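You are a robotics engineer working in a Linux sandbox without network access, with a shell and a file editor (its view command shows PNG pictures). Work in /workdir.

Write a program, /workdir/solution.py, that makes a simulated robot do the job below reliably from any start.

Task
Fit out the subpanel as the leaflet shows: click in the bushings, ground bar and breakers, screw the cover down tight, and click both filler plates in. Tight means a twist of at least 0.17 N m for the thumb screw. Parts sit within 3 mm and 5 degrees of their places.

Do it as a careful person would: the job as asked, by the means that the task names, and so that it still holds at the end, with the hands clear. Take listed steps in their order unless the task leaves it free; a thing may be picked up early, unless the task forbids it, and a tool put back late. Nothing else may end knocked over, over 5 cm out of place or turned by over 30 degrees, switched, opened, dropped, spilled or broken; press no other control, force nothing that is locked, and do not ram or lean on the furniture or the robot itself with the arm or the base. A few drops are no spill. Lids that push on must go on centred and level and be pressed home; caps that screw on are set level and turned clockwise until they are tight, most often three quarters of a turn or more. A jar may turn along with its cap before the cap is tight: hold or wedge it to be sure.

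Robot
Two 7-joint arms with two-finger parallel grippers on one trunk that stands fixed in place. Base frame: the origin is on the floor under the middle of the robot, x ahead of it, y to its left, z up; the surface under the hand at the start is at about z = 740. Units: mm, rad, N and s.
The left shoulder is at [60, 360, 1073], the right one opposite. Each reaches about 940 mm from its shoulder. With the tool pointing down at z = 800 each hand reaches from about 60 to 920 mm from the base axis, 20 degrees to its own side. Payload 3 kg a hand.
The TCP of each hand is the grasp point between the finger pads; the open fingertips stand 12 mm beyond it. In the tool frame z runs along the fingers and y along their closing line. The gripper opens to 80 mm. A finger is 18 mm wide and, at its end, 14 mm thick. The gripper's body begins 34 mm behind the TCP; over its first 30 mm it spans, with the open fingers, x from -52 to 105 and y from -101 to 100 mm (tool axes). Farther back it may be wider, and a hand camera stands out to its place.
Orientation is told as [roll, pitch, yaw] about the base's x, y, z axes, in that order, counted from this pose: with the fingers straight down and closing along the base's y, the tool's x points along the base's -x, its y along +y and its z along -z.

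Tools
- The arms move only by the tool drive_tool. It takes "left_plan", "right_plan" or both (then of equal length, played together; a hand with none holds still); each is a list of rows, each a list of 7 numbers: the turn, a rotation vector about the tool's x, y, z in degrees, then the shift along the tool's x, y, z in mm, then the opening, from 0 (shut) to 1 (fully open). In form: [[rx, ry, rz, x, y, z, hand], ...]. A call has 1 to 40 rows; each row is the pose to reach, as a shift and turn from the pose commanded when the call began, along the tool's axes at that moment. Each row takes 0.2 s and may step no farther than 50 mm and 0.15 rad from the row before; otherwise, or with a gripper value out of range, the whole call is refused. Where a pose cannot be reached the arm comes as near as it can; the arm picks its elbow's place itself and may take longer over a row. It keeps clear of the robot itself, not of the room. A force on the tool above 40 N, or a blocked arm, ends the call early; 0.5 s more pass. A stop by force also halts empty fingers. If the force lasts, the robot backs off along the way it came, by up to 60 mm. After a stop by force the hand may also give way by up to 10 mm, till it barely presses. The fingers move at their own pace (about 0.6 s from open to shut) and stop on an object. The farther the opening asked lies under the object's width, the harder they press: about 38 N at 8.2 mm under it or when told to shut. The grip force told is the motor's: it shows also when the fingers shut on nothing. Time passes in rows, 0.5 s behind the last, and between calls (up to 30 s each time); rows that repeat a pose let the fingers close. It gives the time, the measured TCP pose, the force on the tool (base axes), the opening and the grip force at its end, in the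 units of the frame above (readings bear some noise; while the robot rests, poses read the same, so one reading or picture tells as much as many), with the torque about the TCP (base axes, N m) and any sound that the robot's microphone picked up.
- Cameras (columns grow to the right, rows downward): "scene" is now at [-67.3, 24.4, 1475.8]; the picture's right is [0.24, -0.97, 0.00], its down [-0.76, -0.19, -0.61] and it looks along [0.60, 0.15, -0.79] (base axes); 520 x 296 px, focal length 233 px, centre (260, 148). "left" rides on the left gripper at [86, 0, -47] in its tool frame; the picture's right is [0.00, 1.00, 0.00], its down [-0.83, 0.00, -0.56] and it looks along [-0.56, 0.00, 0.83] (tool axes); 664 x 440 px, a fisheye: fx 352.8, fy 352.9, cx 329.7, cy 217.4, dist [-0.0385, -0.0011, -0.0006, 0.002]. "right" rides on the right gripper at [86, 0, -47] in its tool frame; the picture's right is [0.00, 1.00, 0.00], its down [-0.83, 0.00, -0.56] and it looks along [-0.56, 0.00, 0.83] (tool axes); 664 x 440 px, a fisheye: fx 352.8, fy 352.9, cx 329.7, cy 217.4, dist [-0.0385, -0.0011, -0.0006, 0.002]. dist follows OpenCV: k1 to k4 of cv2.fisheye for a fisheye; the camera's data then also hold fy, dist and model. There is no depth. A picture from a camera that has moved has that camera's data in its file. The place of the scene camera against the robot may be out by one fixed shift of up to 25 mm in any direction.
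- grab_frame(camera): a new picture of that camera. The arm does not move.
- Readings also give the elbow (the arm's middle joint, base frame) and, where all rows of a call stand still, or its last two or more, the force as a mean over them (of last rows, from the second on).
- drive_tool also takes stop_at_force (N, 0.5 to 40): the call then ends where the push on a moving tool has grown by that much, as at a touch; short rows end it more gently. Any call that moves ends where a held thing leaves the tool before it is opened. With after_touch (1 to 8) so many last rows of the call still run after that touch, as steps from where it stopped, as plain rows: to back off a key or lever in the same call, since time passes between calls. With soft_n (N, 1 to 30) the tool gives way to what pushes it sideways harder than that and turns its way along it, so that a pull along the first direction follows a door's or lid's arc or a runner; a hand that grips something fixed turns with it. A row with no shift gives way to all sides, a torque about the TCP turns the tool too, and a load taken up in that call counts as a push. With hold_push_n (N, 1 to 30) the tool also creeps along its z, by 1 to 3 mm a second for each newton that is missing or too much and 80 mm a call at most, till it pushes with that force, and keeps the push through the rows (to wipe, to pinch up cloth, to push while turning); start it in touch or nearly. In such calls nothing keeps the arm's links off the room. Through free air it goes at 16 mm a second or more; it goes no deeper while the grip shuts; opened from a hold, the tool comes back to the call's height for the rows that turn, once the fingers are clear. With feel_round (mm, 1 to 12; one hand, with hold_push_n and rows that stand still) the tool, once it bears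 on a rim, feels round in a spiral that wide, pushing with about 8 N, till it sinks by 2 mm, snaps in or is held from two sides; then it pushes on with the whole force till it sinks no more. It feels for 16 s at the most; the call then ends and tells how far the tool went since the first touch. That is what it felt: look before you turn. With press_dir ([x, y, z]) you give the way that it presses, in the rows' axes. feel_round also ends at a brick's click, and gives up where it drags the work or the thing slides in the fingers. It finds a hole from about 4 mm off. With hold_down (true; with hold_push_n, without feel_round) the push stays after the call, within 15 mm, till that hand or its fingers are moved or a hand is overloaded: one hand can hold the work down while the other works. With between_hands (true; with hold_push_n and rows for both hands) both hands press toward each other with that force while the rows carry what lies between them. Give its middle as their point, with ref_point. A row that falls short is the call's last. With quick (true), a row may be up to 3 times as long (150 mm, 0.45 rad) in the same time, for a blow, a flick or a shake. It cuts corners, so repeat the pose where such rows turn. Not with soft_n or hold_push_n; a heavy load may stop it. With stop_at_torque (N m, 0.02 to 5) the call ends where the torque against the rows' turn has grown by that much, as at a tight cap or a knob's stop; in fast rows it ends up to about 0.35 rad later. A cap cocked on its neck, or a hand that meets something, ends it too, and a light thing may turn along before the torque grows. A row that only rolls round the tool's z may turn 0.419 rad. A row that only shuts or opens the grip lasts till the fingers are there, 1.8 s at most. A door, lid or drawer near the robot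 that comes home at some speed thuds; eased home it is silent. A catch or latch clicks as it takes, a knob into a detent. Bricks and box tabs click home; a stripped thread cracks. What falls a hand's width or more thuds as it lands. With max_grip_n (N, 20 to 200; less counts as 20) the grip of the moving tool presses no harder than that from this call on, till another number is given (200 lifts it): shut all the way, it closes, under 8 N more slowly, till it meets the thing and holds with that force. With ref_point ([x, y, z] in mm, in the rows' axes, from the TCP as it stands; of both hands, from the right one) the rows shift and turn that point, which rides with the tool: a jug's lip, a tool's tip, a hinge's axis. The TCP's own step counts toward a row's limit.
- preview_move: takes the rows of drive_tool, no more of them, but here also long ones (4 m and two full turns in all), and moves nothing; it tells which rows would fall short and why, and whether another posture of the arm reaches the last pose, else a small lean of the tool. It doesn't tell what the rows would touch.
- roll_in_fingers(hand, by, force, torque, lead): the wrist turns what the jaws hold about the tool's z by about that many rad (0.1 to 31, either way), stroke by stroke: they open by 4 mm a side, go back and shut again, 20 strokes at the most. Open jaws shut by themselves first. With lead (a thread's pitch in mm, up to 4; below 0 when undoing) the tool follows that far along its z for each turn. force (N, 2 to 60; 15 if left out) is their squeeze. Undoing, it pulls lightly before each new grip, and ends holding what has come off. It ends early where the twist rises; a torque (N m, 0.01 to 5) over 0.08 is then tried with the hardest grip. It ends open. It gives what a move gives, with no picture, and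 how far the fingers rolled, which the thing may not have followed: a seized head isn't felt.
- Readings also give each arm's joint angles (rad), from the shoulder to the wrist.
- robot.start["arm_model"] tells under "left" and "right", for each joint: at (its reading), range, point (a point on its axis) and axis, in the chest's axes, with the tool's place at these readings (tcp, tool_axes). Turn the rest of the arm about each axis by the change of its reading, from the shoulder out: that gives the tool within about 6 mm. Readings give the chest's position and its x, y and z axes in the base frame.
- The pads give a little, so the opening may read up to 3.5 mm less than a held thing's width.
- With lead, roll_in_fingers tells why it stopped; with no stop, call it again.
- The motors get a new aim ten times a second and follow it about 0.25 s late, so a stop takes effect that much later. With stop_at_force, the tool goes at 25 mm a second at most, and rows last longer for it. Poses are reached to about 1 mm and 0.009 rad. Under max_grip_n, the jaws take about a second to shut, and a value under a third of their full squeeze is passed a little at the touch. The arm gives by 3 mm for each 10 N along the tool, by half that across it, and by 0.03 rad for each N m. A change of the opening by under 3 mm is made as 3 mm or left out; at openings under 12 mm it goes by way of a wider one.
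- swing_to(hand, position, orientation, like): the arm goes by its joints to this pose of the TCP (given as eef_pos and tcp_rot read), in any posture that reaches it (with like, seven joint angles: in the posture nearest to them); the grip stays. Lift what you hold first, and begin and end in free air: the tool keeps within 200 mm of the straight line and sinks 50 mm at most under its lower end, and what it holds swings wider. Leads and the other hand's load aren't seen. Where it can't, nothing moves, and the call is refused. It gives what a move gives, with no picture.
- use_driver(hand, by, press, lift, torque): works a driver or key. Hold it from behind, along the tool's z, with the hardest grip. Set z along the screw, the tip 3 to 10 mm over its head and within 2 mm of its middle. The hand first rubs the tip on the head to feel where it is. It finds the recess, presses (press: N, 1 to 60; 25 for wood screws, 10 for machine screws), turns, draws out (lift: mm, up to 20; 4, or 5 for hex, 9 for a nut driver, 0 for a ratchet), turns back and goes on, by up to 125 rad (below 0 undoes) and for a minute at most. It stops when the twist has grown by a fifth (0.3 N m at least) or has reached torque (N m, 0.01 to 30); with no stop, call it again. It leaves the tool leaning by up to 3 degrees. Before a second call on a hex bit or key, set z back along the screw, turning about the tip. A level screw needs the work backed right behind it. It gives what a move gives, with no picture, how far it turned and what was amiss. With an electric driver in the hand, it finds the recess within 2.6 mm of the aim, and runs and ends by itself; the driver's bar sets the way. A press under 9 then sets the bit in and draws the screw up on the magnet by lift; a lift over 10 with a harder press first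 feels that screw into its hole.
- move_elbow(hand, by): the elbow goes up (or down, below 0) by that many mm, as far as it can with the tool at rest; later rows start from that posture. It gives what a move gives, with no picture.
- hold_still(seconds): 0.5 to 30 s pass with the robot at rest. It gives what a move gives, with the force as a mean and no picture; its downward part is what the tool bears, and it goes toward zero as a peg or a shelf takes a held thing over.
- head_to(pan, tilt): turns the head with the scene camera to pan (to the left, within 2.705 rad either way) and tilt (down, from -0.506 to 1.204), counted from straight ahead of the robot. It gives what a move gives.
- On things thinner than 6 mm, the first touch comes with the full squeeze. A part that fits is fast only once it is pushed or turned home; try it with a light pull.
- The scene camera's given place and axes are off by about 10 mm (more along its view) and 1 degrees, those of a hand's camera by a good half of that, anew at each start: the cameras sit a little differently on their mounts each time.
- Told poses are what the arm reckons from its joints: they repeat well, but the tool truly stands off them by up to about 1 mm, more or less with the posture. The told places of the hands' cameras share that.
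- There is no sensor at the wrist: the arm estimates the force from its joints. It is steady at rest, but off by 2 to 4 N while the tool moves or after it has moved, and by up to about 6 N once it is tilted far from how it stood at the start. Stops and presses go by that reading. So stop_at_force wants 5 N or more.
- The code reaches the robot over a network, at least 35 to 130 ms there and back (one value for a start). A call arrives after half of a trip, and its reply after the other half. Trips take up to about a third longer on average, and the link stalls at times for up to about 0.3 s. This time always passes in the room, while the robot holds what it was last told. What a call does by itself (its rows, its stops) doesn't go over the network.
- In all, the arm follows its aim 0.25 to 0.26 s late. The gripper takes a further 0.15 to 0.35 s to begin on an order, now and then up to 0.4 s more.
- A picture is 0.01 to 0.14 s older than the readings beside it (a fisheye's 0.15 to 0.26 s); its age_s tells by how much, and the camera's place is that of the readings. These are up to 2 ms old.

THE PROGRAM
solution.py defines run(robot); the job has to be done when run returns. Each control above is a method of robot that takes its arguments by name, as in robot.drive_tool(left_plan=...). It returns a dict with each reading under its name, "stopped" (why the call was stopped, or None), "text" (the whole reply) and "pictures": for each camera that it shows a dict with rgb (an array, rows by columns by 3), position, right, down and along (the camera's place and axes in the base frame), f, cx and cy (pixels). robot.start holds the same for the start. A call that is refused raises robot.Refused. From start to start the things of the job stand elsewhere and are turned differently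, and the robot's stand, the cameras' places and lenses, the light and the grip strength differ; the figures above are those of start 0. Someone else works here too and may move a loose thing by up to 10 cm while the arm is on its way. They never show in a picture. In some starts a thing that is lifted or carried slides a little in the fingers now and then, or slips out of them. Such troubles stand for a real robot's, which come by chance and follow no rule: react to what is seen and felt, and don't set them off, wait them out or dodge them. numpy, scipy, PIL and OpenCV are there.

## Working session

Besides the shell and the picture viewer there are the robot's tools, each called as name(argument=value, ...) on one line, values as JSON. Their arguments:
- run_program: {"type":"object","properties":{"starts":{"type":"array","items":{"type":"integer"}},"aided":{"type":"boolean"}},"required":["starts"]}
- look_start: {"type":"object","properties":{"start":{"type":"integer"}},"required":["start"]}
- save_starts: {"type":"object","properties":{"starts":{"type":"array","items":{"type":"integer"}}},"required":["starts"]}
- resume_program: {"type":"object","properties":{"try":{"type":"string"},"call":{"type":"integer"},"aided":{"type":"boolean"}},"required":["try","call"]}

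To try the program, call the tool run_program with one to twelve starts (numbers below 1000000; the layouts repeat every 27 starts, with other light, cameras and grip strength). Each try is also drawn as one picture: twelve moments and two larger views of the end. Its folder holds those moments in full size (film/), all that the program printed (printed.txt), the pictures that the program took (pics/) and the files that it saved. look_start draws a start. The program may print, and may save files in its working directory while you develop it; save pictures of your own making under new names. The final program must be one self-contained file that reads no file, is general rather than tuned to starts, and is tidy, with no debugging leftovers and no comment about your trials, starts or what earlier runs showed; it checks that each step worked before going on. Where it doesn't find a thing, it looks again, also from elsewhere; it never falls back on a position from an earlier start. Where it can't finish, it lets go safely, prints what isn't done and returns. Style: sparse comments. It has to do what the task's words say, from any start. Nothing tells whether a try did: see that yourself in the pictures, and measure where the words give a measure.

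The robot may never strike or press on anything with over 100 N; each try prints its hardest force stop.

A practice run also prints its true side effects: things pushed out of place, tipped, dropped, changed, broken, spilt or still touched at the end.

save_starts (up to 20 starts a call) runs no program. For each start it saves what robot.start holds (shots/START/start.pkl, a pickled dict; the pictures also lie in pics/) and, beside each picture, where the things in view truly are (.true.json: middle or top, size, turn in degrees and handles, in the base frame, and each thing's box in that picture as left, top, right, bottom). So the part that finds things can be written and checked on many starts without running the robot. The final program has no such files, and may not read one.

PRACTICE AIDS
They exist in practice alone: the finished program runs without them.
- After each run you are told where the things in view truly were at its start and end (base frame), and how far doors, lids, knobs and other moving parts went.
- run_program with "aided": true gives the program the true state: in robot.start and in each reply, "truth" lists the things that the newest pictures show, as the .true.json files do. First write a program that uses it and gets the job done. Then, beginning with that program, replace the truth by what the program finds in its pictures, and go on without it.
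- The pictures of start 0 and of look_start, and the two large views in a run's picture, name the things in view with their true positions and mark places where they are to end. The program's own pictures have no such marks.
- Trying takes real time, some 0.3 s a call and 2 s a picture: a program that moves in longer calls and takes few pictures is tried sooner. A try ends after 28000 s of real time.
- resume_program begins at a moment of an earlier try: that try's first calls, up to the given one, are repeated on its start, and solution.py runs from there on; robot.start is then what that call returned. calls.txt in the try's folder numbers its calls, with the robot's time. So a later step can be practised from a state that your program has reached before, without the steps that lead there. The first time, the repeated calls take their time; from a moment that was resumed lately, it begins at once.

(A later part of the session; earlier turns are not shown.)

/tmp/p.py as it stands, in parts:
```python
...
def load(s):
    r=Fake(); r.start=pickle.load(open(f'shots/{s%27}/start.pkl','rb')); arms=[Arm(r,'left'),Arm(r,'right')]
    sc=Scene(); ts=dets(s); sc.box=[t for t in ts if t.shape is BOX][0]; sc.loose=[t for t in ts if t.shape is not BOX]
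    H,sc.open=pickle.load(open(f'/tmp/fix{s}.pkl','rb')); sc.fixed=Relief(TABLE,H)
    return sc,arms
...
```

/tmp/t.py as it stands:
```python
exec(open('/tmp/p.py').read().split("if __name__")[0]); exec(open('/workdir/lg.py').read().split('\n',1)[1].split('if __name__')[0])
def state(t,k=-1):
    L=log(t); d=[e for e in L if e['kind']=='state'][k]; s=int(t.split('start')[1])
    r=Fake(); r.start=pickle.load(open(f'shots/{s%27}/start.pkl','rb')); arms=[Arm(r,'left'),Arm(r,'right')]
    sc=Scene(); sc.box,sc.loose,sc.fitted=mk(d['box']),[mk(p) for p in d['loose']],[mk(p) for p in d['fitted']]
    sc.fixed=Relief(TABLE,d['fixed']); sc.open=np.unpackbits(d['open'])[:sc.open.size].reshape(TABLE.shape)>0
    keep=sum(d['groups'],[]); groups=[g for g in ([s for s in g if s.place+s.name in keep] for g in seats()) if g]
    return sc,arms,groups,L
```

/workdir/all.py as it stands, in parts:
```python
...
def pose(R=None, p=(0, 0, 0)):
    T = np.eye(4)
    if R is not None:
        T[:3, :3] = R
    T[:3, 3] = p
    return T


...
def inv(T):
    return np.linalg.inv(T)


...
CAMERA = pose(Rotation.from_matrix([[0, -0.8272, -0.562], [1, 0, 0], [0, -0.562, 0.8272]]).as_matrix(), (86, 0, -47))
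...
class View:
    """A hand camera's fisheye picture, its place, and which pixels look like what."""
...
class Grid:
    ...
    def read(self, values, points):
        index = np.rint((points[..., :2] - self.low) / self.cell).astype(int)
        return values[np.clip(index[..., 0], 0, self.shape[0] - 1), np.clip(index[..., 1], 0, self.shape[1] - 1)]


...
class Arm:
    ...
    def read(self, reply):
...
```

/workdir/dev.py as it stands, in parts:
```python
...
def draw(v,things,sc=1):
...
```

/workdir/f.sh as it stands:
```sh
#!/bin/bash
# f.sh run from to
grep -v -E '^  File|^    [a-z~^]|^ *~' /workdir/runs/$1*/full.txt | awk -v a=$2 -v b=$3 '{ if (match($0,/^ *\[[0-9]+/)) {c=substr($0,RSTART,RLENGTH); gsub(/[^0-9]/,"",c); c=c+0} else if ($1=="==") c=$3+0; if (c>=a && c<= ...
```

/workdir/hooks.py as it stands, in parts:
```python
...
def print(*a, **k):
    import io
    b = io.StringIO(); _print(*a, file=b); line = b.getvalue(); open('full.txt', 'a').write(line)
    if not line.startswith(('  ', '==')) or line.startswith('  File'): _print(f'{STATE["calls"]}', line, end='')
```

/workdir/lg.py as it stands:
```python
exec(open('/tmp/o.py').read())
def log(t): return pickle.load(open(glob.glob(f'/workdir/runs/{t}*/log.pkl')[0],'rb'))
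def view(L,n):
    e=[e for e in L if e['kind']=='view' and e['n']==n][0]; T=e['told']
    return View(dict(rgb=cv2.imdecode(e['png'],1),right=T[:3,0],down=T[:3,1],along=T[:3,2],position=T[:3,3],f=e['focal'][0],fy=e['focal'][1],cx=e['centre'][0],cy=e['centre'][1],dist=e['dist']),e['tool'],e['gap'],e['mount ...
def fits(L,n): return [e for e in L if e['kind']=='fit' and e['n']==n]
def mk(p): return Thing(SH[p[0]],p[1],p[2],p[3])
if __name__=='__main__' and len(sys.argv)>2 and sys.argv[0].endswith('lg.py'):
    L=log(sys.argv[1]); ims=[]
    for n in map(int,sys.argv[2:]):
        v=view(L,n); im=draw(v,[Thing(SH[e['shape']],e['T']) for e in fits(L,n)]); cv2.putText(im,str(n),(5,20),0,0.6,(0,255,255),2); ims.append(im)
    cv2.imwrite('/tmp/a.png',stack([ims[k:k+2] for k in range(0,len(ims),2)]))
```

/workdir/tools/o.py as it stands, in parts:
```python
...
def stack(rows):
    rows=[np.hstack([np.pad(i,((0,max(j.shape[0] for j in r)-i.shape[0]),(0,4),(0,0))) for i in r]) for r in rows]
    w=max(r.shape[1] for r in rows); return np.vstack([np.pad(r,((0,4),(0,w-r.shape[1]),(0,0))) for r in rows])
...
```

run_program(starts=[101,102,103,104,105,106,107,108])

```text
start 101: the program ran to its end; ended at 2728 s after 1151 calls; force stops 1, the hardest at 44 N; side effects: none; picture: runs/031_start101/film.png
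truly, at the start (base frame, mm): panel cover middle [516.0, 392.0, 759.0], turned 135.0 degrees; cable bushing middle [789.0, -328.0, 751.0], turned 172.0 degrees; cable bushing middle [430.0, -403.0, 751.0], turned 176.0 degrees; cable bushing middle [898.0, -396.0, 751.0], turned -10.0 degrees; cable bushing middle [787.0, -239.0, 751.0], turned 160.0 degrees; ground bar middle [759.0, 156.0, 745.0], turned 69.0 degrees; fifty amp breaker middle [570.0, -222.0, 760.0], turned -90.0 degrees; thirty amp breaker middle [740.0, -40.0, 773.0], turned 2.0 degrees; twenty amp breaker middle [392.0, -206.0, 749.0], turned 51.0 degrees; ground fault breaker middle [633.0, -481.0, 749.0], turned -22.0 degrees; fifteen amp breaker middle [454.0, -504.0, 749.0], turned 118.0 degrees; twenty amp breaker middle [794.0, -145.0, 749.0], turned 122.0 degrees; ground fault breaker middle [417.0, -316.0, 749.0], turned -55.0 degrees; fifteen amp breaker middle [761.0, -535.0, 749.0], turned -72.0 degrees; thumb screw middle [714.0, -180.0, 755.0], turned 14.0 degrees; thumb screw middle [911.0, -290.0, 755.0], turned 82.0 degrees
truly, at the end (base frame, mm): panel cover middle [591.0, -21.0, 820.0], turned -90.0 degrees; fifty amp breaker middle [590.0, 75.0, 799.0], turned -90.0 degrees; thirty amp breaker middle [590.0, 38.0, 799.0], turned -90.0 degrees; twenty amp breaker middle [590.0, -49.0, 799.0], turned -90.0 degrees; ground fault breaker middle [590.0, -10.0, 799.0], turned -90.0 degrees; fifteen amp breaker middle [590.0, -86.0, 799.0], turned -90.0 degrees; twenty amp breaker middle [590.0, 8.0, 799.0], turned -90.0 degrees; ground fault breaker middle [590.0, -68.0, 799.0], turned -90.0 degrees; fifteen amp breaker middle [590.0, -30.0, 799.0], turned -90.0 degrees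; thumb screw middle [507.0, -163.0, 813.0], turned 137.0 degrees; thumb screw middle [673.0, 123.0, 813.0], turned -67.0 degrees; thumb screw middle [507.0, 123.0, 813.0], turned 49.0 degrees; thumb screw middle [673.0, -163.0, 813.0], turned -20.0 degrees; filler plate middle [591.0, -125.0, 816.0], turned 90.0 degrees; filler plate middle [591.0, -106.0, 816.0], turned -90.0 degrees
1151 END call 1151 t 2727.9 wall 2222

start 102: the program ran to its end; ended at 2634 s after 1182 calls; force stops 0; side effects: none; picture: runs/031_start102/film.png
truly, at the start (base frame, mm): panel cover middle [514.0, 544.0, 759.0], turned -154.0 degrees; cable bushing middle [692.0, -317.0, 751.0], turned 67.0 degrees; cable bushing middle [734.0, 23.0, 751.0], turned -87.0 degrees; cable bushing middle [651.0, -15.0, 751.0], turned -94.0 degrees; cable bushing middle [774.0, -166.0, 751.0], turned 53.0 degrees; ground bar middle [719.0, 199.0, 745.0], turned -70.0 degrees; fifty amp breaker middle [547.0, -57.0, 759.0], turned -65.0 degrees; thirty amp breaker middle [360.0, -170.0, 759.0], turned 66.0 degrees; twenty amp breaker middle [473.0, -194.0, 749.0], turned 123.0 degrees; ground fault breaker middle [377.0, 9.0, 749.0], turned -20.0 degrees; fifteen amp breaker middle [696.0, -78.0, 749.0], turned 133.0 degrees; twenty amp breaker middle [423.0, 135.0, 749.0], turned 43.0 degrees; ground fault breaker middle [578.0, -317.0, 749.0], turned -100.0 degrees; fifteen amp breaker middle [812.0, -315.0, 749.0], turned 118.0 degrees; thumb screw middle [750.0, 73.0, 755.0], turned 26.0 degrees; thumb screw middle [891.0, -77.0, 752.0], turned -84.0 degrees
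truly, at the end (base frame, mm): panel cover middle [590.0, 180.0, 820.0], turned -90.0 degrees; cable bushing middle [661.0, 90.0, 756.0], turned 82.0 degrees; fifty amp breaker middle [590.0, 275.0, 799.0], turned -90.0 degrees; thirty amp breaker middle [590.0, 237.0, 799.0], turned -90.0 degrees; twenty amp breaker middle [590.0, 208.0, 799.0], turned -90.0 degrees; ground fault breaker middle [590.0, 189.0, 799.0], turned -90.0 degrees; fifteen amp breaker middle [590.0, 114.0, 799.0], turned -90.0 degrees; twenty amp breaker middle [590.0, 152.0, 799.0], turned -90.0 degrees; ground fault breaker middle [590.0, 132.0, 799.0], turned -90.0 degrees; fifteen amp breaker middle [590.0, 170.0, 799.0], turned -90.0 degrees; thumb screw middle [673.0, 323.0, 813.0], turned -39.0 degrees; thumb screw middle [507.0, 323.0, 813.0], turned 84.0 degrees; thumb screw middle [507.0, 37.0, 813.0], turned 67.0 degrees; thumb screw middle [673.0, 37.0, 813.0], turned -83.0 degrees; filler plate middle [589.0, 94.0, 816.0], turned -90.0 degrees; filler plate middle [589.0, 75.0, 816.0], turned -90.0 degrees
1181 END call 1181 t 2634.1 wall 2123

start 103: the program ran to its end; ended at 2938 s after 1313 calls; force stops 2, the hardest at 40 N; side effects: none; picture: runs/031_start103/film.png
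truly, at the start (base frame, mm): panel cover middle [611.0, 397.0, 759.0], turned -171.0 degrees; cable bushing middle [791.0, -120.0, 751.0], turned -19.0 degrees; cable bushing middle [739.0, -82.0, 751.0], turned -5.0 degrees; cable bushing middle [876.0, -405.0, 751.0], turned 22.0 degrees; cable bushing middle [529.0, -380.0, 751.0], turned 78.0 degrees; ground bar middle [753.0, 9.0, 745.0], turned 75.0 degrees; fifty amp breaker middle [727.0, -330.0, 759.0], turned -168.0 degrees; thirty amp breaker middle [393.0, -14.0, 759.0], turned 95.0 degrees; twenty amp breaker middle [644.0, -180.0, 749.0], turned 101.0 degrees; ground fault breaker middle [631.0, -282.0, 749.0], turned -78.0 degrees; fifteen amp breaker middle [443.0, -365.0, 749.0], turned -32.0 degrees; twenty amp breaker middle [359.0, -223.0, 749.0], turned 126.0 degrees; ground fault breaker middle [686.0, -441.0, 749.0], turned 126.0 degrees; fifteen amp breaker middle [891.0, -250.0, 749.0], turned 9.0 degrees; thumb screw middle [780.0, -405.0, 755.0], turned -67.0 degrees; thumb screw middle [490.0, -210.0, 755.0], turned -9.0 degrees
truly, at the end (base frame, mm): panel cover middle [589.0, 81.0, 820.0], turned -90.0 degrees; fifty amp breaker middle [590.0, 175.0, 799.0], turned -90.0 degrees; thirty amp breaker middle [590.0, 137.0, 799.0], turned -90.0 degrees; twenty amp breaker middle [590.0, 52.0, 799.0], turned -90.0 degrees; ground fault breaker middle [590.0, 89.0, 799.0], turned -90.0 degrees; fifteen amp breaker middle [590.0, 70.0, 799.0], turned -90.0 degrees; twenty amp breaker middle [590.0, 108.0, 799.0], turned -90.0 degrees; ground fault breaker middle [590.0, 33.0, 799.0], turned -89.0 degrees; fifteen amp breaker middle [590.0, 14.0, 799.0], turned -90.0 degrees; thumb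 screw middle [507.0, -63.0, 813.0], turned -148.0 degrees; thumb screw middle [507.0, 223.0, 813.0], turned -172.0 degrees; thumb screw middle [673.0, 223.0, 813.0], turned 144.0 degrees; thumb screw middle [673.0, -63.0, 813.0], turned 75.0 degrees; filler plate middle [590.0, -24.0, 816.0], turned -90.0 degrees; filler plate middle [590.0, -5.0, 816.0], turned 90.0 degrees
1089 the thumb screw is not where it was
1313 END call 1313 t 2938.2 wall 2386

start 104: the program did not end by itself; ended at 2713 s after 1589 calls; force stops 0; side effects: none; picture: runs/031_start104/film.png
truly, at the start (base frame, mm): panel cover middle [620.0, 487.0, 759.0], turned -109.0 degrees; cable bushing middle [872.0, -239.0, 751.0], turned 69.0 degrees; cable bushing middle [771.0, 112.0, 751.0], turned 63.0 degrees; cable bushing middle [567.0, -315.0, 751.0], turned 42.0 degrees; cable bushing middle [465.0, -72.0, 751.0], turned -151.0 degrees; ground bar middle [772.0, 252.0, 745.0], turned 170.0 degrees; fifty amp breaker middle [634.0, -254.0, 773.0], turned -84.0 degrees; thirty amp breaker middle [455.0, 20.0, 759.0], turned 9.0 degrees; twenty amp breaker middle [747.0, -180.0, 749.0], turned 117.0 degrees; ground fault breaker middle [579.0, -427.0, 749.0], turned -143.0 degrees; fifteen amp breaker middle [379.0, -237.0, 749.0], turned -129.0 degrees; twenty amp breaker middle [668.0, -353.0, 749.0], turned -127.0 degrees; ground fault breaker middle [491.0, -195.0, 749.0], turned 92.0 degrees; fifteen amp breaker middle [630.0, -175.0, 773.0], turned -96.0 degrees; thumb screw middle [532.0, -119.0, 755.0], turned -166.0 degrees; thumb screw middle [779.0, -94.0, 752.0], turned 93.0 degrees
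truly, at the end (base frame, mm): panel cover middle [620.0, 487.0, 759.0], turned -109.0 degrees; cable bushing middle [661.0, 160.0, 756.0], turned 160.0 degrees; cable bushing middle [661.0, 220.0, 756.0], turned -148.0 degrees; cable bushing middle [661.0, 100.0, 756.0], turned -166.0 degrees; ground bar middle [515.0, 130.0, 759.0], turned 90.0 degrees; fifty amp breaker middle [590.0, 225.0, 799.0], turned -90.0 degrees; thirty amp breaker middle [590.0, 188.0, 799.0], turned -90.0 degrees; twenty amp breaker middle [590.0, 159.0, 799.0], turned -90.0 degrees; ground fault breaker middle [590.0, 140.0, 799.0], turned -90.0 degrees; fifteen amp breaker middle [590.0, 64.0, 799.0], turned -90.0 degrees; twenty amp breaker middle [590.0, 101.0, 799.0], turned -90.0 degrees; ground fault breaker middle [590.0, 83.0, 799.0], turned -90.0 degrees; fifteen amp breaker middle [590.0, 120.0, 799.0], turned -90.0 degrees; thumb screw middle [532.0, -119.0, 755.0], turned -166.0 degrees; thumb screw middle [779.0, -94.0, 752.0], turned 93.0 degrees; thumb screw middle [863.0, -364.0, 755.0], turned 49.0 degrees
246 the bushing slipped out of the right hand
300 the bushing slipped out of the right hand
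353 the bushing slipped out of the left hand
660 the green double breaker is not where it was
791 the green double breaker is not where it was
885 the green double breaker is not where it was
982 the red breaker slipped out of the left hand
1034 the red breaker slipped out of the right hand
1199 the yellow breaker is not where it was
1246 the yellow breaker slipped out of the right hand
1368 the blue breaker is not where it was
1403 the blue breaker slipped out of the right hand
1546 the left hand did not get hold of the cover
1571 the left hand did not get hold of the cover

start 105: the program did not end by itself; ended at 1429 s after 791 calls; force stops 0; side effects: none; picture: runs/031_start105/film.png
truly, at the start (base frame, mm): panel cover middle [510.0, 492.0, 759.0], turned 143.0 degrees; cable bushing middle [663.0, -260.0, 751.0], turned -178.0 degrees; cable bushing middle [713.0, -24.0, 751.0], turned -76.0 degrees; cable bushing middle [741.0, -212.0, 751.0], turned -17.0 degrees; cable bushing middle [492.0, -120.0, 751.0], turned -44.0 degrees; ground bar middle [751.0, 122.0, 745.0], turned -9.0 degrees; fifty amp breaker middle [666.0, -410.0, 759.0], turned 139.0 degrees; thirty amp breaker middle [607.0, -187.0, 759.0], turned 109.0 degrees; twenty amp breaker middle [430.0, -337.0, 749.0], turned 10.0 degrees; ground fault breaker middle [528.0, -444.0, 749.0], turned -68.0 degrees; fifteen amp breaker middle [446.0, -244.0, 749.0], turned -72.0 degrees; twenty amp breaker middle [743.0, -108.0, 749.0], turned 24.0 degrees; ground fault breaker middle [448.0, -32.0, 749.0], turned -64.0 degrees; fifteen amp breaker middle [558.0, -276.0, 749.0], turned 100.0 degrees; thumb screw middle [743.0, 58.0, 755.0], turned -156.0 degrees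; thumb screw middle [641.0, -330.0, 755.0], turned -26.0 degrees
truly, at the end (base frame, mm): panel cover middle [589.0, 79.0, 820.0], turned -90.0 degrees; fifty amp breaker middle [590.0, 175.0, 799.0], turned -90.0 degrees; thirty amp breaker middle [590.0, 137.0, 799.0], turned -90.0 degrees; twenty amp breaker middle [590.0, 109.0, 799.0], turned -90.0 degrees; ground fault breaker middle [590.0, 90.0, 799.0], turned -91.0 degrees; fifteen amp breaker middle [590.0, 13.0, 799.0], turned -90.0 degrees; twenty amp breaker middle [590.0, 52.0, 799.0], turned -90.0 degrees; ground fault breaker middle [590.0, 33.0, 799.0], turned -90.0 degrees; fifteen amp breaker middle [590.0, 70.0, 799.0], turned -90.0 degrees; thumb screw middle [761.0, -60.0, 755.0], turned -162.0 degrees; thumb screw middle [641.0, -330.0, 755.0], turned -26.0 degrees; thumb screw middle [763.0, -243.0, 755.0], turned -76.0 degrees; thumb screw middle [748.0, -328.0, 755.0], turned -88.0 degrees; leaflet middle [932.0, 111.0, 873.0], turned -89.0 degrees

start 106: the program ran to its end; ended at 1613 s after 1007 calls; force stops 0; side effects: lc breaker0 is still touched; picture: runs/031_start106/film.png
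truly, at the start (base frame, mm): panel cover middle [456.0, 501.0, 759.0], turned 124.0 degrees; cable bushing middle [817.0, 86.0, 751.0], turned 151.0 degrees; cable bushing middle [445.0, -289.0, 751.0], turned -57.0 degrees; cable bushing middle [899.0, -136.0, 751.0], turned -30.0 degrees; cable bushing middle [449.0, -219.0, 751.0], turned 153.0 degrees; ground bar middle [773.0, 236.0, 745.0], turned 98.0 degrees; fifty amp breaker middle [543.0, -164.0, 759.0], turned -56.0 degrees; thirty amp breaker middle [333.0, -214.0, 759.0], turned 0.0 degrees; twenty amp breaker middle [574.0, -254.0, 749.0], turned 36.0 degrees; ground fault breaker middle [737.0, 18.0, 749.0], turned 103.0 degrees; fifteen amp breaker middle [603.0, -395.0, 749.0], turned 144.0 degrees; twenty amp breaker middle [388.0, -45.0, 749.0], turned 72.0 degrees; ground fault breaker middle [533.0, -80.0, 749.0], turned -30.0 degrees; fifteen amp breaker middle [659.0, -198.0, 749.0], turned -93.0 degrees; thumb screw middle [780.0, -367.0, 755.0], turned -8.0 degrees; thumb screw middle [914.0, -226.0, 755.0], turned -68.0 degrees
truly, at the end (base frame, mm): panel cover middle [456.0, 501.0, 759.0], turned 124.0 degrees; cable bushing middle [661.0, 100.0, 756.0], turned -179.0 degrees; cable bushing middle [661.0, 160.0, 756.0], turned 128.0 degrees; cable bushing middle [661.0, 40.0, 756.0], turned 15.0 degrees; cable bushing middle [661.0, 220.0, 756.0], turned -154.0 degrees; ground bar middle [515.0, 130.0, 759.0], turned -90.0 degrees; fifty amp breaker middle [190.0, 427.0, 756.0], turned -180.0 degrees; thirty amp breaker middle [333.0, -214.0, 759.0], turned 0.0 degrees; twenty amp breaker middle [574.0, -254.0, 749.0], turned 36.0 degrees; ground fault breaker middle [737.0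, 18.0, 749.0], turned 103.0 degrees; fifteen amp breaker middle [603.0, -395.0, 749.0], turned 144.0 degrees; twenty amp breaker middle [388.0, -45.0, 749.0], turned 72.0 degrees; ground fault breaker middle [533.0, -80.0, 749.0], turned -30.0 degrees; fifteen amp breaker middle [659.0, -198.0, 749.0], turned -93.0 degrees; thumb screw middle [780.0, -367.0, 755.0], turned -8.0 degrees; thumb screw middle [914.0, -226.0, 755.0], turned -68.0 degrees
108 the left hand did not get hold of the bushing
166 the bushing slipped out of the left hand
456 the orange double breaker slipped out of the right hand
1007 not done: orange double breaker in slot 1
1007 not done: green double breaker in slot 3
1007 not done: red breaker in slot 5
1007 not done: yellow breaker in slot 6
1007 not done: blue breaker in slot 7
1007 not done: red breaker in slot 8
1007 not done: yellow breaker in slot 9
1007 not done: blue breaker in slot 10
1007 not done: cover in the box
1007 not done: thumb screw in corner 1
1007 not done: thumb screw in corner 2
1007 not done: thumb screw in corner 3
1007 not done: thumb screw in corner 4
1007 not done: filler plate in slot 11
1007 not done: filler plate in slot 12
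1007 END call 1007 t 1613.3 wall 1663

start 107: the program ran to its end; ended at 3167 s after 1396 calls; force stops 0; side effects: none; picture: runs/031_start107/film.png
truly, at the start (base frame, mm): panel cover middle [480.0, 478.0, 759.0], turned -130.0 degrees; cable bushing middle [597.0, -72.0, 751.0], turned 171.0 degrees; cable bushing middle [854.0, -182.0, 751.0], turned -40.0 degrees; cable bushing middle [663.0, -62.0, 751.0], turned -128.0 degrees; cable bushing middle [858.0, -345.0, 751.0], turned -65.0 degrees; ground bar middle [746.0, 287.0, 745.0], turned 11.0 degrees; fifty amp breaker middle [689.0, -206.0, 759.0], turned -166.0 degrees; thirty amp breaker middle [437.0, 47.0, 759.0], turned -26.0 degrees; twenty amp breaker middle [734.0, -360.0, 749.0], turned -157.0 degrees; ground fault breaker middle [808.0, 38.0, 749.0], turned -160.0 degrees; fifteen amp breaker middle [761.0, -67.0, 749.0], turned 168.0 degrees; twenty amp breaker middle [607.0, -401.0, 749.0], turned 5.0 degrees; ground fault breaker middle [304.0, -106.0, 749.0], turned -145.0 degrees; fifteen amp breaker middle [479.0, -87.0, 749.0], turned 59.0 degrees; thumb screw middle [613.0, -126.0, 755.0], turned 42.0 degrees; thumb screw middle [800.0, -175.0, 761.0], turned 160.0 degrees
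truly, at the end (base frame, mm): panel cover middle [589.0, 130.0, 820.0], turned -90.0 degrees; cable bushing middle [661.0, 40.0, 756.0], turned -15.0 degrees; fifty amp breaker middle [590.0, 225.0, 799.0], turned -90.0 degrees; thirty amp breaker middle [590.0, 188.0, 799.0], turned -90.0 degrees; twenty amp breaker middle [590.0, 101.0, 799.0], turned -90.0 degrees; ground fault breaker middle [590.0, 140.0, 799.0], turned -91.0 degrees; fifteen amp breaker middle [590.0, 121.0, 799.0], turned -90.0 degrees; twenty amp breaker middle [590.0, 159.0, 799.0], turned -90.0 degrees; ground fault breaker middle [590.0, 82.0, 799.0], turned -90.0 degrees; fifteen amp breaker middle [590.0, 64.0, 799.0], turned -90.0 degrees; thumb screw middle [507.0, -13.0, 813.0], turned 112.0 degrees; thumb screw middle [507.0, 273.0, 813.0], turned 99.0 degrees; thumb screw middle [673.0, -13.0, 813.0], turned -86.0 degrees; thumb screw middle [673.0, 273.0, 813.0], turned -150.0 degrees; filler plate middle [589.0, 44.0, 816.0], turned -90.0 degrees; filler plate middle [589.0, 25.0, 816.0], turned -90.0 degrees
473 the red breaker slipped out of the right hand
586 the yellow breaker slipped out of the right hand
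1178 the filler plate slipped out of the right hand
1347 the filler plate slipped out of the left hand
1395 END call 1395 t 3167.3 wall 2596

start 108: the program did not end by itself; ended at 330 s after 191 calls; force stops 0; side effects: none; picture: runs/031_start108/film.png
truly, at the start (base frame, mm): panel cover middle [539.0, 694.0, 759.0], turned 22.0 degrees; cable bushing middle [748.0, 91.0, 751.0], turned 8.0 degrees; cable bushing middle [762.0, 145.0, 751.0], turned 167.0 degrees; cable bushing middle [686.0, -183.0, 751.0], turned 13.0 degrees; cable bushing middle [433.0, -74.0, 751.0], turned 151.0 degrees; ground bar middle [730.0, 415.0, 745.0], turned -106.0 degrees; fifty amp breaker middle [676.0, -119.0, 773.0], turned -89.0 degrees; thirty amp breaker middle [563.0, 73.0, 759.0], turned 25.0 degrees; twenty amp breaker middle [334.0, -27.0, 749.0], turned -174.0 degrees; ground fault breaker middle [605.0, -41.0, 749.0], turned 18.0 degrees; fifteen amp breaker middle [745.0, -13.0, 749.0], turned 87.0 degrees; twenty amp breaker middle [467.0, -238.0, 749.0], turned -43.0 degrees; ground fault breaker middle [517.0, -66.0, 749.0], turned -123.0 degrees; fifteen amp breaker middle [448.0, 53.0, 749.0], turned -20.0 degrees; thumb screw middle [589.0, -185.0, 755.0], turned -5.0 degrees; thumb screw middle [758.0, -232.0, 755.0], turned -165.0 degrees
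truly, at the end (base frame, mm): panel cover middle [539.0, 694.0, 759.0], turned 22.0 degrees; cable bushing middle [661.0, 370.0, 756.0], turned 81.0 degrees; cable bushing middle [661.0, 250.0, 756.0], turned -152.0 degrees; cable bushing middle [686.0, -183.0, 751.0], turned 13.0 degrees; cable bushing middle [661.0, 310.0, 756.0], turned -156.0 degrees; ground bar middle [730.0, 415.0, 745.0], turned -106.0 degrees; fifty amp breaker middle [676.0, -119.0, 773.0], turned -89.0 degrees; thirty amp breaker middle [563.0, 73.0, 759.0], turned 25.0 degrees; twenty amp breaker middle [334.0, -27.0, 749.0], turned -174.0 degrees; ground fault breaker middle [605.0, -41.0, 749.0], turned 18.0 degrees; fifteen amp breaker middle [745.0, -13.0, 749.0], turned 87.0 degrees; twenty amp breaker middle [467.0, -238.0, 749.0], turned -43.0 degrees; ground fault breaker middle [517.0, -66.0, 749.0], turned -123.0 degrees; fifteen amp breaker middle [448.0, 53.0, 749.0], turned -20.0 degrees; thumb screw middle [589.0, -185.0, 755.0], turned -5.0 degrees; thumb screw middle [758.0, -232.0, 755.0], turned -165.0 degrees
```

```bash
cd /workdir; for s in 104 105 108; do echo "--- $s"; ls -la runs/031_start$s | head -12; tail -5 runs/031_start$s/printed.txt; tail -6 runs/031_start$s/full.txt | cut -c1-200; tail -3 runs/031_start$s/calls.txt | cut -c1-200; done; free -m; df -h /workdir | tail -1; du -sh runs; dmesg 2>/dev/null | tail -5
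```

```text
--- 104
total 1824
drwxr-xr-x  4 agent agent    4096 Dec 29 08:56 .
drwxr-xr-x 88 agent agent    4096 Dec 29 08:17 ..
-rw-r--r--  1 agent agent   37032 Jan  1  1970 calls.txt
drwxr-xr-x  2 agent agent    4096 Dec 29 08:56 film
-rw-r--r--  1 agent agent 1640947 Jan  1  1970 film.png
-rw-r--r--  1 agent agent   15131 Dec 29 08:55 full.txt
drwxr-xr-x  2 agent agent   20480 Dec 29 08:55 pics
-rw-r--r--  1 agent agent     674 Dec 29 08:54 printed.txt
-rw-r--r--  1 agent agent  130814 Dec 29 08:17 solution.py
1246 the yellow breaker slipped out of the right hand
1368 the blue breaker is not where it was
1403 the blue breaker slipped out of the right hand
1546 the left hand did not get hold of the cover
1571 the left hand did not get hold of the cover
  pick cover left [662. 473. 773.] tilt 0 w 14 
   [1567|254] pick 0.99 [ 0.2 -0.3  0. ] [ 0.   0.  -0.1]
   [1570|254] miss 0.0 [-0.6 -0.4 -0.8] [0.  0.2 0.1]
the left hand did not get hold of the cover
   [1588|259] look [] [619.9 486.9 759. ] [0. 0. 0.]
== call 1588 t=2713 wall=2247 cover
1586 2711.9 s swing_to
1587 2713.0 s hold_still
1588 2713.1 s grab_frame
--- 105
total 1804
drwxr-xr-x  4 agent agent    4096 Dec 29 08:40 .
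drwxr-xr-x 88 agent agent    4096 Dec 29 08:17 ..
-rw-r--r--  1 agent agent   17903 Jan  1  1970 calls.txt
drwxr-xr-x  2 agent agent    4096 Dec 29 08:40 film
-rw-r--r--  1 agent agent 1665891 Jan  1  1970 film.png
-rw-r--r--  1 agent agent    9047 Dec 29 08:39 full.txt
drwxr-xr-x  2 agent agent    4096 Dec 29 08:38 pics
-rw-r--r--  1 agent agent       0 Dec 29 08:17 printed.txt
-rw-r--r--  1 agent agent  130814 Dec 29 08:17 solution.py
   [754|61] round -0.6 [ 2.3 -1.6 -0.6] [0. 0. 0.]
   [765|61] touch 0.0 [-119.8  -74.7   83. ]
   [773|61] touch -0.1 [-119.9   75.7   82.9]
   [781|61] touch -0.2 [119.6  75.6  82.8]
   [789|61] touch -0.1 [120.4 -74.3  82.9]
== call 791 t=1429 wall=1331 thumb screw
789 1426.5 s drive_tool
790 1428.1 s drive_tool
791 1429.2 s drive_tool
--- 108
total 1780
drwxr-xr-x  4 agent agent    4096 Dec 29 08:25 .
drwxr-xr-x 88 agent agent    4096 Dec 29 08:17 ..
-rw-r--r--  1 agent agent    4122 Jan  1  1970 calls.txt
drwxr-xr-x  2 agent agent    4096 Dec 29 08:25 film
-rw-r--r--  1 agent agent 1662310 Jan  1  1970 film.png
-rw-r--r--  1 agent agent    1119 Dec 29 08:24 full.txt
drwxr-xr-x  2 agent agent    4096 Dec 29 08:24 pics
-rw-r--r--  1 agent agent       0 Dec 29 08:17 printed.txt
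-rw-r--r--  1 agent agent  130814 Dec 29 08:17 solution.py
  install  left [661. 250. 775.] tilt 0 w 27.4 hole 3
   [179|34] feel 0.6 [ 0.3 -0.4  0.6] [0. 0. 0.]
   [187|34] touch 0.5 [30.3 71.3 40. ]
      [188] drive_tool heard: snap 
   [188|34] press True [30.  71.6 39. ]
== call 191 t=330 wall=423 bushing
189 326.6 s drive_tool
190 328.2 s drive_tool
191 329.6 s drive_tool
               total        used        free      shared  buff/cache   available
Mem:            3984         309        3746          13         105        3675
Swap:              0           0           0
/dev/vda        252G  7.7G   74G  10% /
6.1G	runs
```

```bash
cd /workdir && ./f.sh 031_start104 1500 1600 170; echo; ./f.sh 031_start106 425 480 170
```

```text
   [1509|246] down 0.35 [ 0.5 -0.1  0.1] [-0.4 -0.2  0.1]
== call 1512 t=2601 wall=2172 blue breaker
  pick blue breaker right [371.  68. 794.] tilt 0 w 42 
   [1516|247] pick 0.98 [ 1.2 -1.   0. ] [-0.   0.  -0.3]
  install  right [590.  62. 819.] tilt 0 w 42 slot 10
   [1530|247] feel 1.4 [ 0.4 -0.1  1.4] [0. 0. 0.]
      [1531] drive_tool heard: snap 
   [1531|247] press True [67.8 -0.4 79.9]
== call 1536 t=2641 wall=2203 cover
  pick cover left [661. 473. 773.] tilt 0 w 14 
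   [1542|248] pick 0.99 [-0.6  0.2  0. ] [ 0.   0.  -0.1]
   [1545|248] miss 0.0 [ 0.5 -0.1  0.1] [-0.1  0.   0. ]
the left hand did not get hold of the cover
   [1563|253] look [] [619.8 486.7 759. ] [0. 0. 0.]
== call 1563 t=2678 wall=2226 cover
  pick cover left [662. 473. 773.] tilt 0 w 14 
   [1567|254] pick 0.99 [ 0.2 -0.3  0. ] [ 0.   0.  -0.1]
   [1570|254] miss 0.0 [-0.6 -0.4 -0.8] [0.  0.2 0.1]
the left hand did not get hold of the cover
   [1588|259] look [] [619.9 486.9 759. ] [0. 0. 0.]
== call 1588 t=2713 wall=2247 cover

      [425] drive_tool heard: snap 
   [425|57] press True [  0.4 -73.2  39.7]
== call 428 t=746 wall=765 orange double breaker
  pick orange double breaker right [ 549. -185.  761.] tilt 15 w 42.0 
   [432|58] pick 0.85 [0.  0.4 0.7] [-0.  0. -0.]
  put_down  right [367. 101. 795.] tilt 75 w 42.0 
   [442|58] down 1.05 [ 1.3 -0.5  0.9] [-0.3  0.1 -0.4]
== call 445 t=778 wall=792 orange double breaker
  pick orange double breaker right [370. 100. 794.] tilt 0 w 42.0 
   [450|59] pick 0.93 [-0.8 -0.5  0. ] [-0. -0. -0.]
  install  right [590. 226. 820.] tilt 0 w 42.0 slot 1
      [456] swing_to heard: thud [309.7 229.6 951.9]
      [456] swing_to stopped (right hand): the held thing left the tool [309.7 229.6 951.9]
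the orange double breaker slipped out of the right hand
   [474|64] look ['orange double breaker'] [309.8 229.4 951.7] [0. 0. 0.]
```

```bash
cd /workdir && ./f.sh 031_start104 600 900 150 | grep -v -E 'heard: snap|press True'; echo; ./f.sh 031_start104 1185 1225 150;  ./f.sh 031_start104 1355 1390 150; echo; sed -n 448,458p runs/031_start106/calls.txt; ./f.sh 031_start106 98 125 150; ./f.sh 031_start103 1075 1110
```

```text
   [605|92] feel 1.85 [-0.8 -0.5  1.8] [0. 0. 0.]
   [623|92] touch 0.8 [ -0.3 -72.7  39.8]
== call 627 t=1088 wall=1068 orange double breaker
  pick orange double breaker right [ 633. -254.  794.] tilt 0 w 42.0 
   [631|93] pick 0.92 [-0.6 -0.2  0. ] [0.  0.  0.4]
  install  right [590. 224. 820.] tilt 0 w 42.0 slot 1
   [645|93] feel 0.8 [ 0.5 -0.2  0.8] [0. 0. 0.]
== call 653 t=1132 wall=1104 green double breaker
  pick green double breaker left [443. -24. 764.] tilt 52 w 41.0 
the green double breaker is not where it was
   [677|99] look ['green double breaker'] [455.5  20.2 758.5] [0. 0. 0.]
   [747|121] look ['green double breaker'] [477.3  53.  740. ] [0. 0. 0.]
   [765|126] look [] [478.6  -4.6 740. ] [0. 0. 0.]
== call 765 t=1310 wall=1256 green double breaker
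  pick green double breaker right [443. -25. 763.] tilt 45 w 41.0 
   [770|127] pick 0.81 [ 0.  -0.5 -0.1] [ 0.1 -0.   0. ]
  put_down  right [325.  83. 763.] tilt 44 w 41.0 
   [781|127] down -1.0 [-0.8 -0.1  0.7] [ 0.   0.3 -0.3]
== call 784 t=1349 wall=1284 green double breaker
  pick green double breaker left [370.  45. 766.] tilt 52 w 42.0 
the green double breaker is not where it was
   [808|133] look ['green double breaker'] [370.   70.  758.5] [0. 0. 0.]
== call 861 t=1466 wall=1380 green double breaker
  pick green double breaker right [370.  45. 766.] tilt 52 w 42.0 
   [866|151] pick 0.88 [ 0.  -0.5 -0.7] [ 0.  0. -0.]
  put_down  right [374.  47. 798.] tilt 37 w 42.0 
   [875|151] down 0.72 [-0.6 -0.7 -0.4] [ 0.2 -0.1  0.3]
== call 878 t=1511 wall=1411 green double breaker
  pick green double breaker left [370.  40. 794.] tilt 0 w 42.0 
the green double breaker is not where it was
   [900|157] look [] [370.  40. 773.] [0. 0. 0.]
== call 900 t=1540 wall=1433 green double breaker
  pick green double breaker right [370.  41. 794.] tilt 0 w 42.0 

   [1189|183] feel 1.2 [ 0.8 -0.2  1.2] [0. 0. 0.]
      [1190] drive_tool heard: snap 
   [1190|183] press True [31.3  0.2 80.6]
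== call 1195 t=2067 wall=1806 yellow breaker
  pick yellow breaker left [ 498. -173.  757.] tilt 15 w 42 
the yellow breaker is not where it was
   [1218|189] look [] [ 491.3 -195.1  749. ] [0. 0. 0.]
== call 1218 t=2099 wall=1828 yellow breaker
  pick yellow breaker right [ 497. -173.  759.] tilt 22 w 42 
   [1222|190] pick 0.84 [ 0.   0.4 -0. ] [ 0.2 -0.   0. ]
  put_down  right [370.  80. 795.] tilt 67 w 42 
   [1355|215] feel 0.4 [ 0.7 -0.7  0.4] [0. 0. 0.]
      [1356] drive_tool heard: snap 
   [1356|215] press True [48.3 -0.5 79.9]
== call 1361 t=2346 wall=1997 blue breaker
  pick blue breaker left [ 358. -250.  757.] tilt 15 w 42 
the blue breaker is not where it was
   [1387|221] look [] [ 377.6 -237.3  749. ] [0. 0. 0.]
== call 1387 t=2383 wall=2020 blue breaker
  pick blue breaker right [ 357. -251.  758.] tilt 22 w 42 

448 783.7 s drive_tool
449 784.7 s hold_still
450 784.7 s grab_frame
451 785.8 s drive_tool
452 789.7 s drive_tool
453 790.9 s drive_tool
454 792.0 s drive_tool
455 793.5 s drive_tool
456 796.0 s swing_to
457 797.5 s hold_still
458 800.1 s swing_to
== call 98 t=147 wall=311 bushing
  pick bushing left [ 449. -218.  770.] tilt 0 w 27.4 
   [104|32] pick 1.0 [0.4 0.8 0. ] [0.  0.  0.1]
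   [107|32] miss 0.0 [-0.   0.2  0.4] [ 0.3  0.3 -0.2]
the left hand did not get hold of the bushing
      [1077] roll_in_fingers stopped: the twist at the wrist rose to the torque asked for [673.5 223.6 833. ]
   [1077|74] roll ('the twist at the wrist rose to the torque asked for', np.float64(-4.0)) [-144.1   82.5   93. ]
      [1079] drive_tool stopped in row 6 (left hand): the torque grew by the amount asked 
   [1079|74] twist ('stopped in row 6 (left hand): the torque grew by the amount asked; the commanded pose is now the measured one', 23.6, ['left_wris
== call 1082 t=2388 wall=1967 thumb screw
  pick thumb screw right [ 865. -149.  771.] tilt 15 w 24 
the thumb screw is not where it was
   [1107|80] look [] [ 863.7 -149.7  755. ] [0. 0. 0.]
== call 1107 t=2424 wall=1990 thumb screw
  pick thumb screw right [ 865. -149.  769.] tilt 22 w 24 
```

```bash
cd /workdir && export OMP_NUM_THREADS=1 OPENBLAS_NUM_THREADS=1 && ./f.sh 031_start106 107 135 150; ls runs/031_start104/pics | sed -n '1,4p;180,200p' | tr '\n' ' '; cat runs/031_start104/pics/$(ls runs/031_start104/pics | grep json | sed -n 95p)
```

```text
   [107|32] miss 0.0 [-0.   0.2  0.4] [ 0.3  0.3 -0.2]
the left hand did not get hold of the bushing
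   [127|37] look [] [ 449.5 -217.8  751.5] [0. 0. 0.]
== call 127 t=221 wall=359 bushing
  pick bushing left [ 428. -154.  770.] tilt 0 w 27.4 
   [133|38] pick 0.94 [0.2 0.7 0. ] [ 0.   0.  -0.8]
  install  left [661. 221. 774.] tilt 0 w 27.4 hole 1
000_left.json 000_left.png 000_right.json 000_right.png 1393_right.png 1411_right.json 1411_right.png 1438_left.json 1438_left.png 1445_right.json 1445_right.png 1449_right.json 1449_right.png 1452_right.json 1452_right.png 1455_right.json 1455_right.png 1458_right.json 1458_right.png 1463_right.json 1463_right.png 1484_left.json 1484_left.png 1487_left.json 1487_left.png {"position": [297.9, -178.3, 1010.3], "right": [-0.8004, 0.4895, -0.3461], "down": [0.5304, 0.8472, -0.0283], "along": [0.2793, -0.2063, -0.9378], "f": 352.8, "cx": 329.7, "cy": 217.4, "fy": 352.9, "dist": [-0.0385, -0.0011, -0.0006, 0.002], "model": "fisheye", "age_s": 0.24}
```

```bash
cd /workdir && export OMP_NUM_THREADS=1 OPENBLAS_NUM_THREADS=1 && ls runs/031_start104/pics | grep -E '^(6[5-9].|8[78].|12[01].|13[67].)_left.png' | tr '\n' ' '; cat >> lg.py <<'E'
def picview(run,name,gap=50):
    import json
    j=json.load(open(f'/workdir/runs/{run}/pics/{name}.json')); j['rgb']=cv2.imread(f'/workdir/runs/{run}/pics/{name}.png')[...,::-1].copy()
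    T=pose(Rotation.from_matrix(np.c_[j['right'],j['down'],j['along']]).as_matrix(),j['position'])
    return View(j,T@inv(CAMERA),gap,np.zeros(6))
def classes(v):
    c=np.zeros(v.rgb.shape,np.uint8)
    for k,col in (('table',(60,110,160)),('grey',(150,60,60)),('dark',(70,70,70)),('pale',(255,255,255)),('toggle',(0,0,255))): c[v.looks[k]]=col
    return c[::-1,::-1]
E
cat > /tmp/q.py <<'E'
exec(open('/tmp/t.py').read())
rows=[]
for n in sys.argv[2:]:
    v=picview(sys.argv[1],n); print(n,v.level,v.brown); rows.append([draw(v,[]),classes(v)])
cv2.imwrite('/tmp/a.png',stack(rows))
E
python /tmp/q.py 031_start104 $(ls runs/031_start104/pics | grep -E '^(88.|120.)_left.png' | sed 's/.png//' | sed -n '1p;$p')
```

```text
871_left.png 874_left.png 877_left.png 880_left.png 884_left.png 887_left.png Traceback (most recent call last):
  File "/tmp/q.py", line 4, in <module>
    v=picview(sys.argv[1],n); print(n,v.level,v.brown); rows.append([draw(v,[]),classes(v)])
      ^^^^^^^
NameError: name 'picview' is not defined
```

View /tmp/a.png

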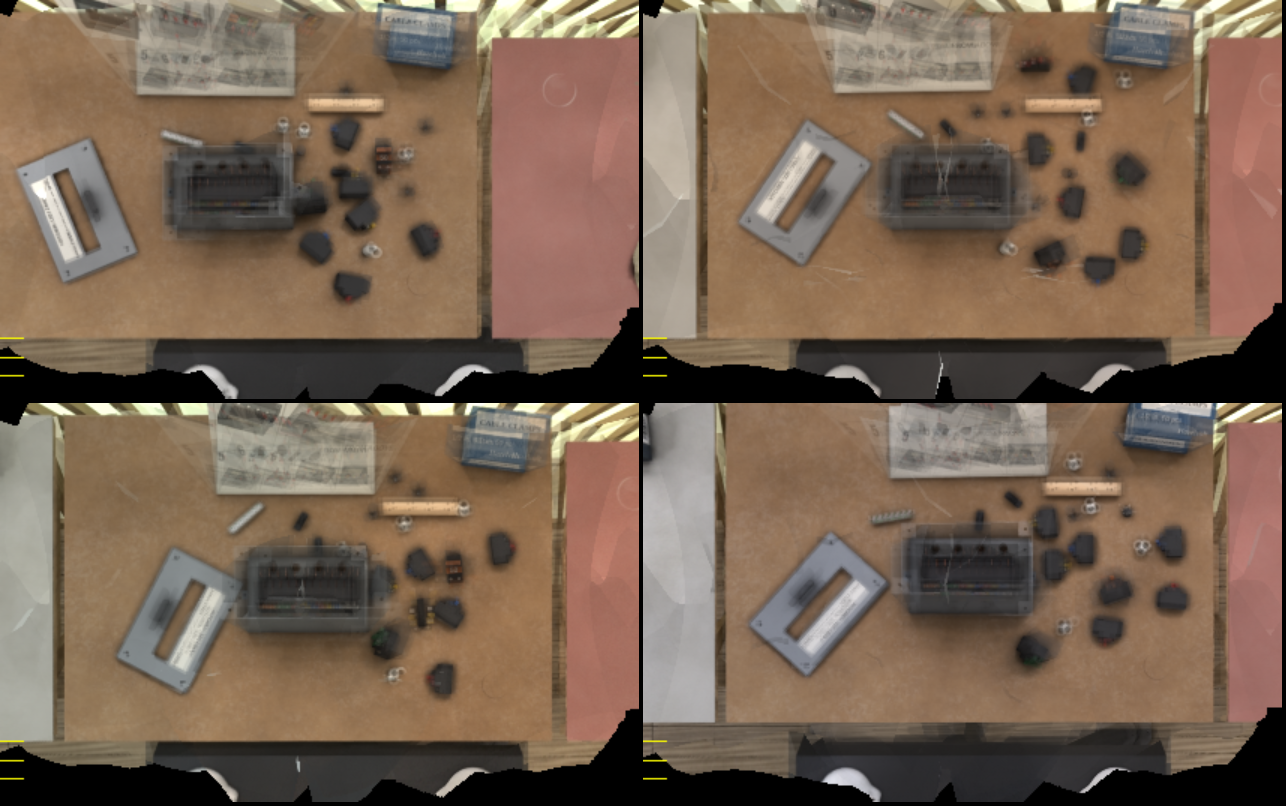

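```bash
cd /workdir && export OMP_NUM_THREADS=1 OPENBLAS_NUM_THREADS=1 && python - <<'E'
s=open('lg.py').read(); i=s.index("if __name__"); j=s.index("def picview")
open('lg.py','w').write(s[:i]+s[j:]+s[i:j])
E
python /tmp/q.py 031_start104 871_left 884_left
```

```text
871_left 275.39957 [104.28  94.52  76.6 ]
884_left 285.7133 [108.    98.03  79.69]
```

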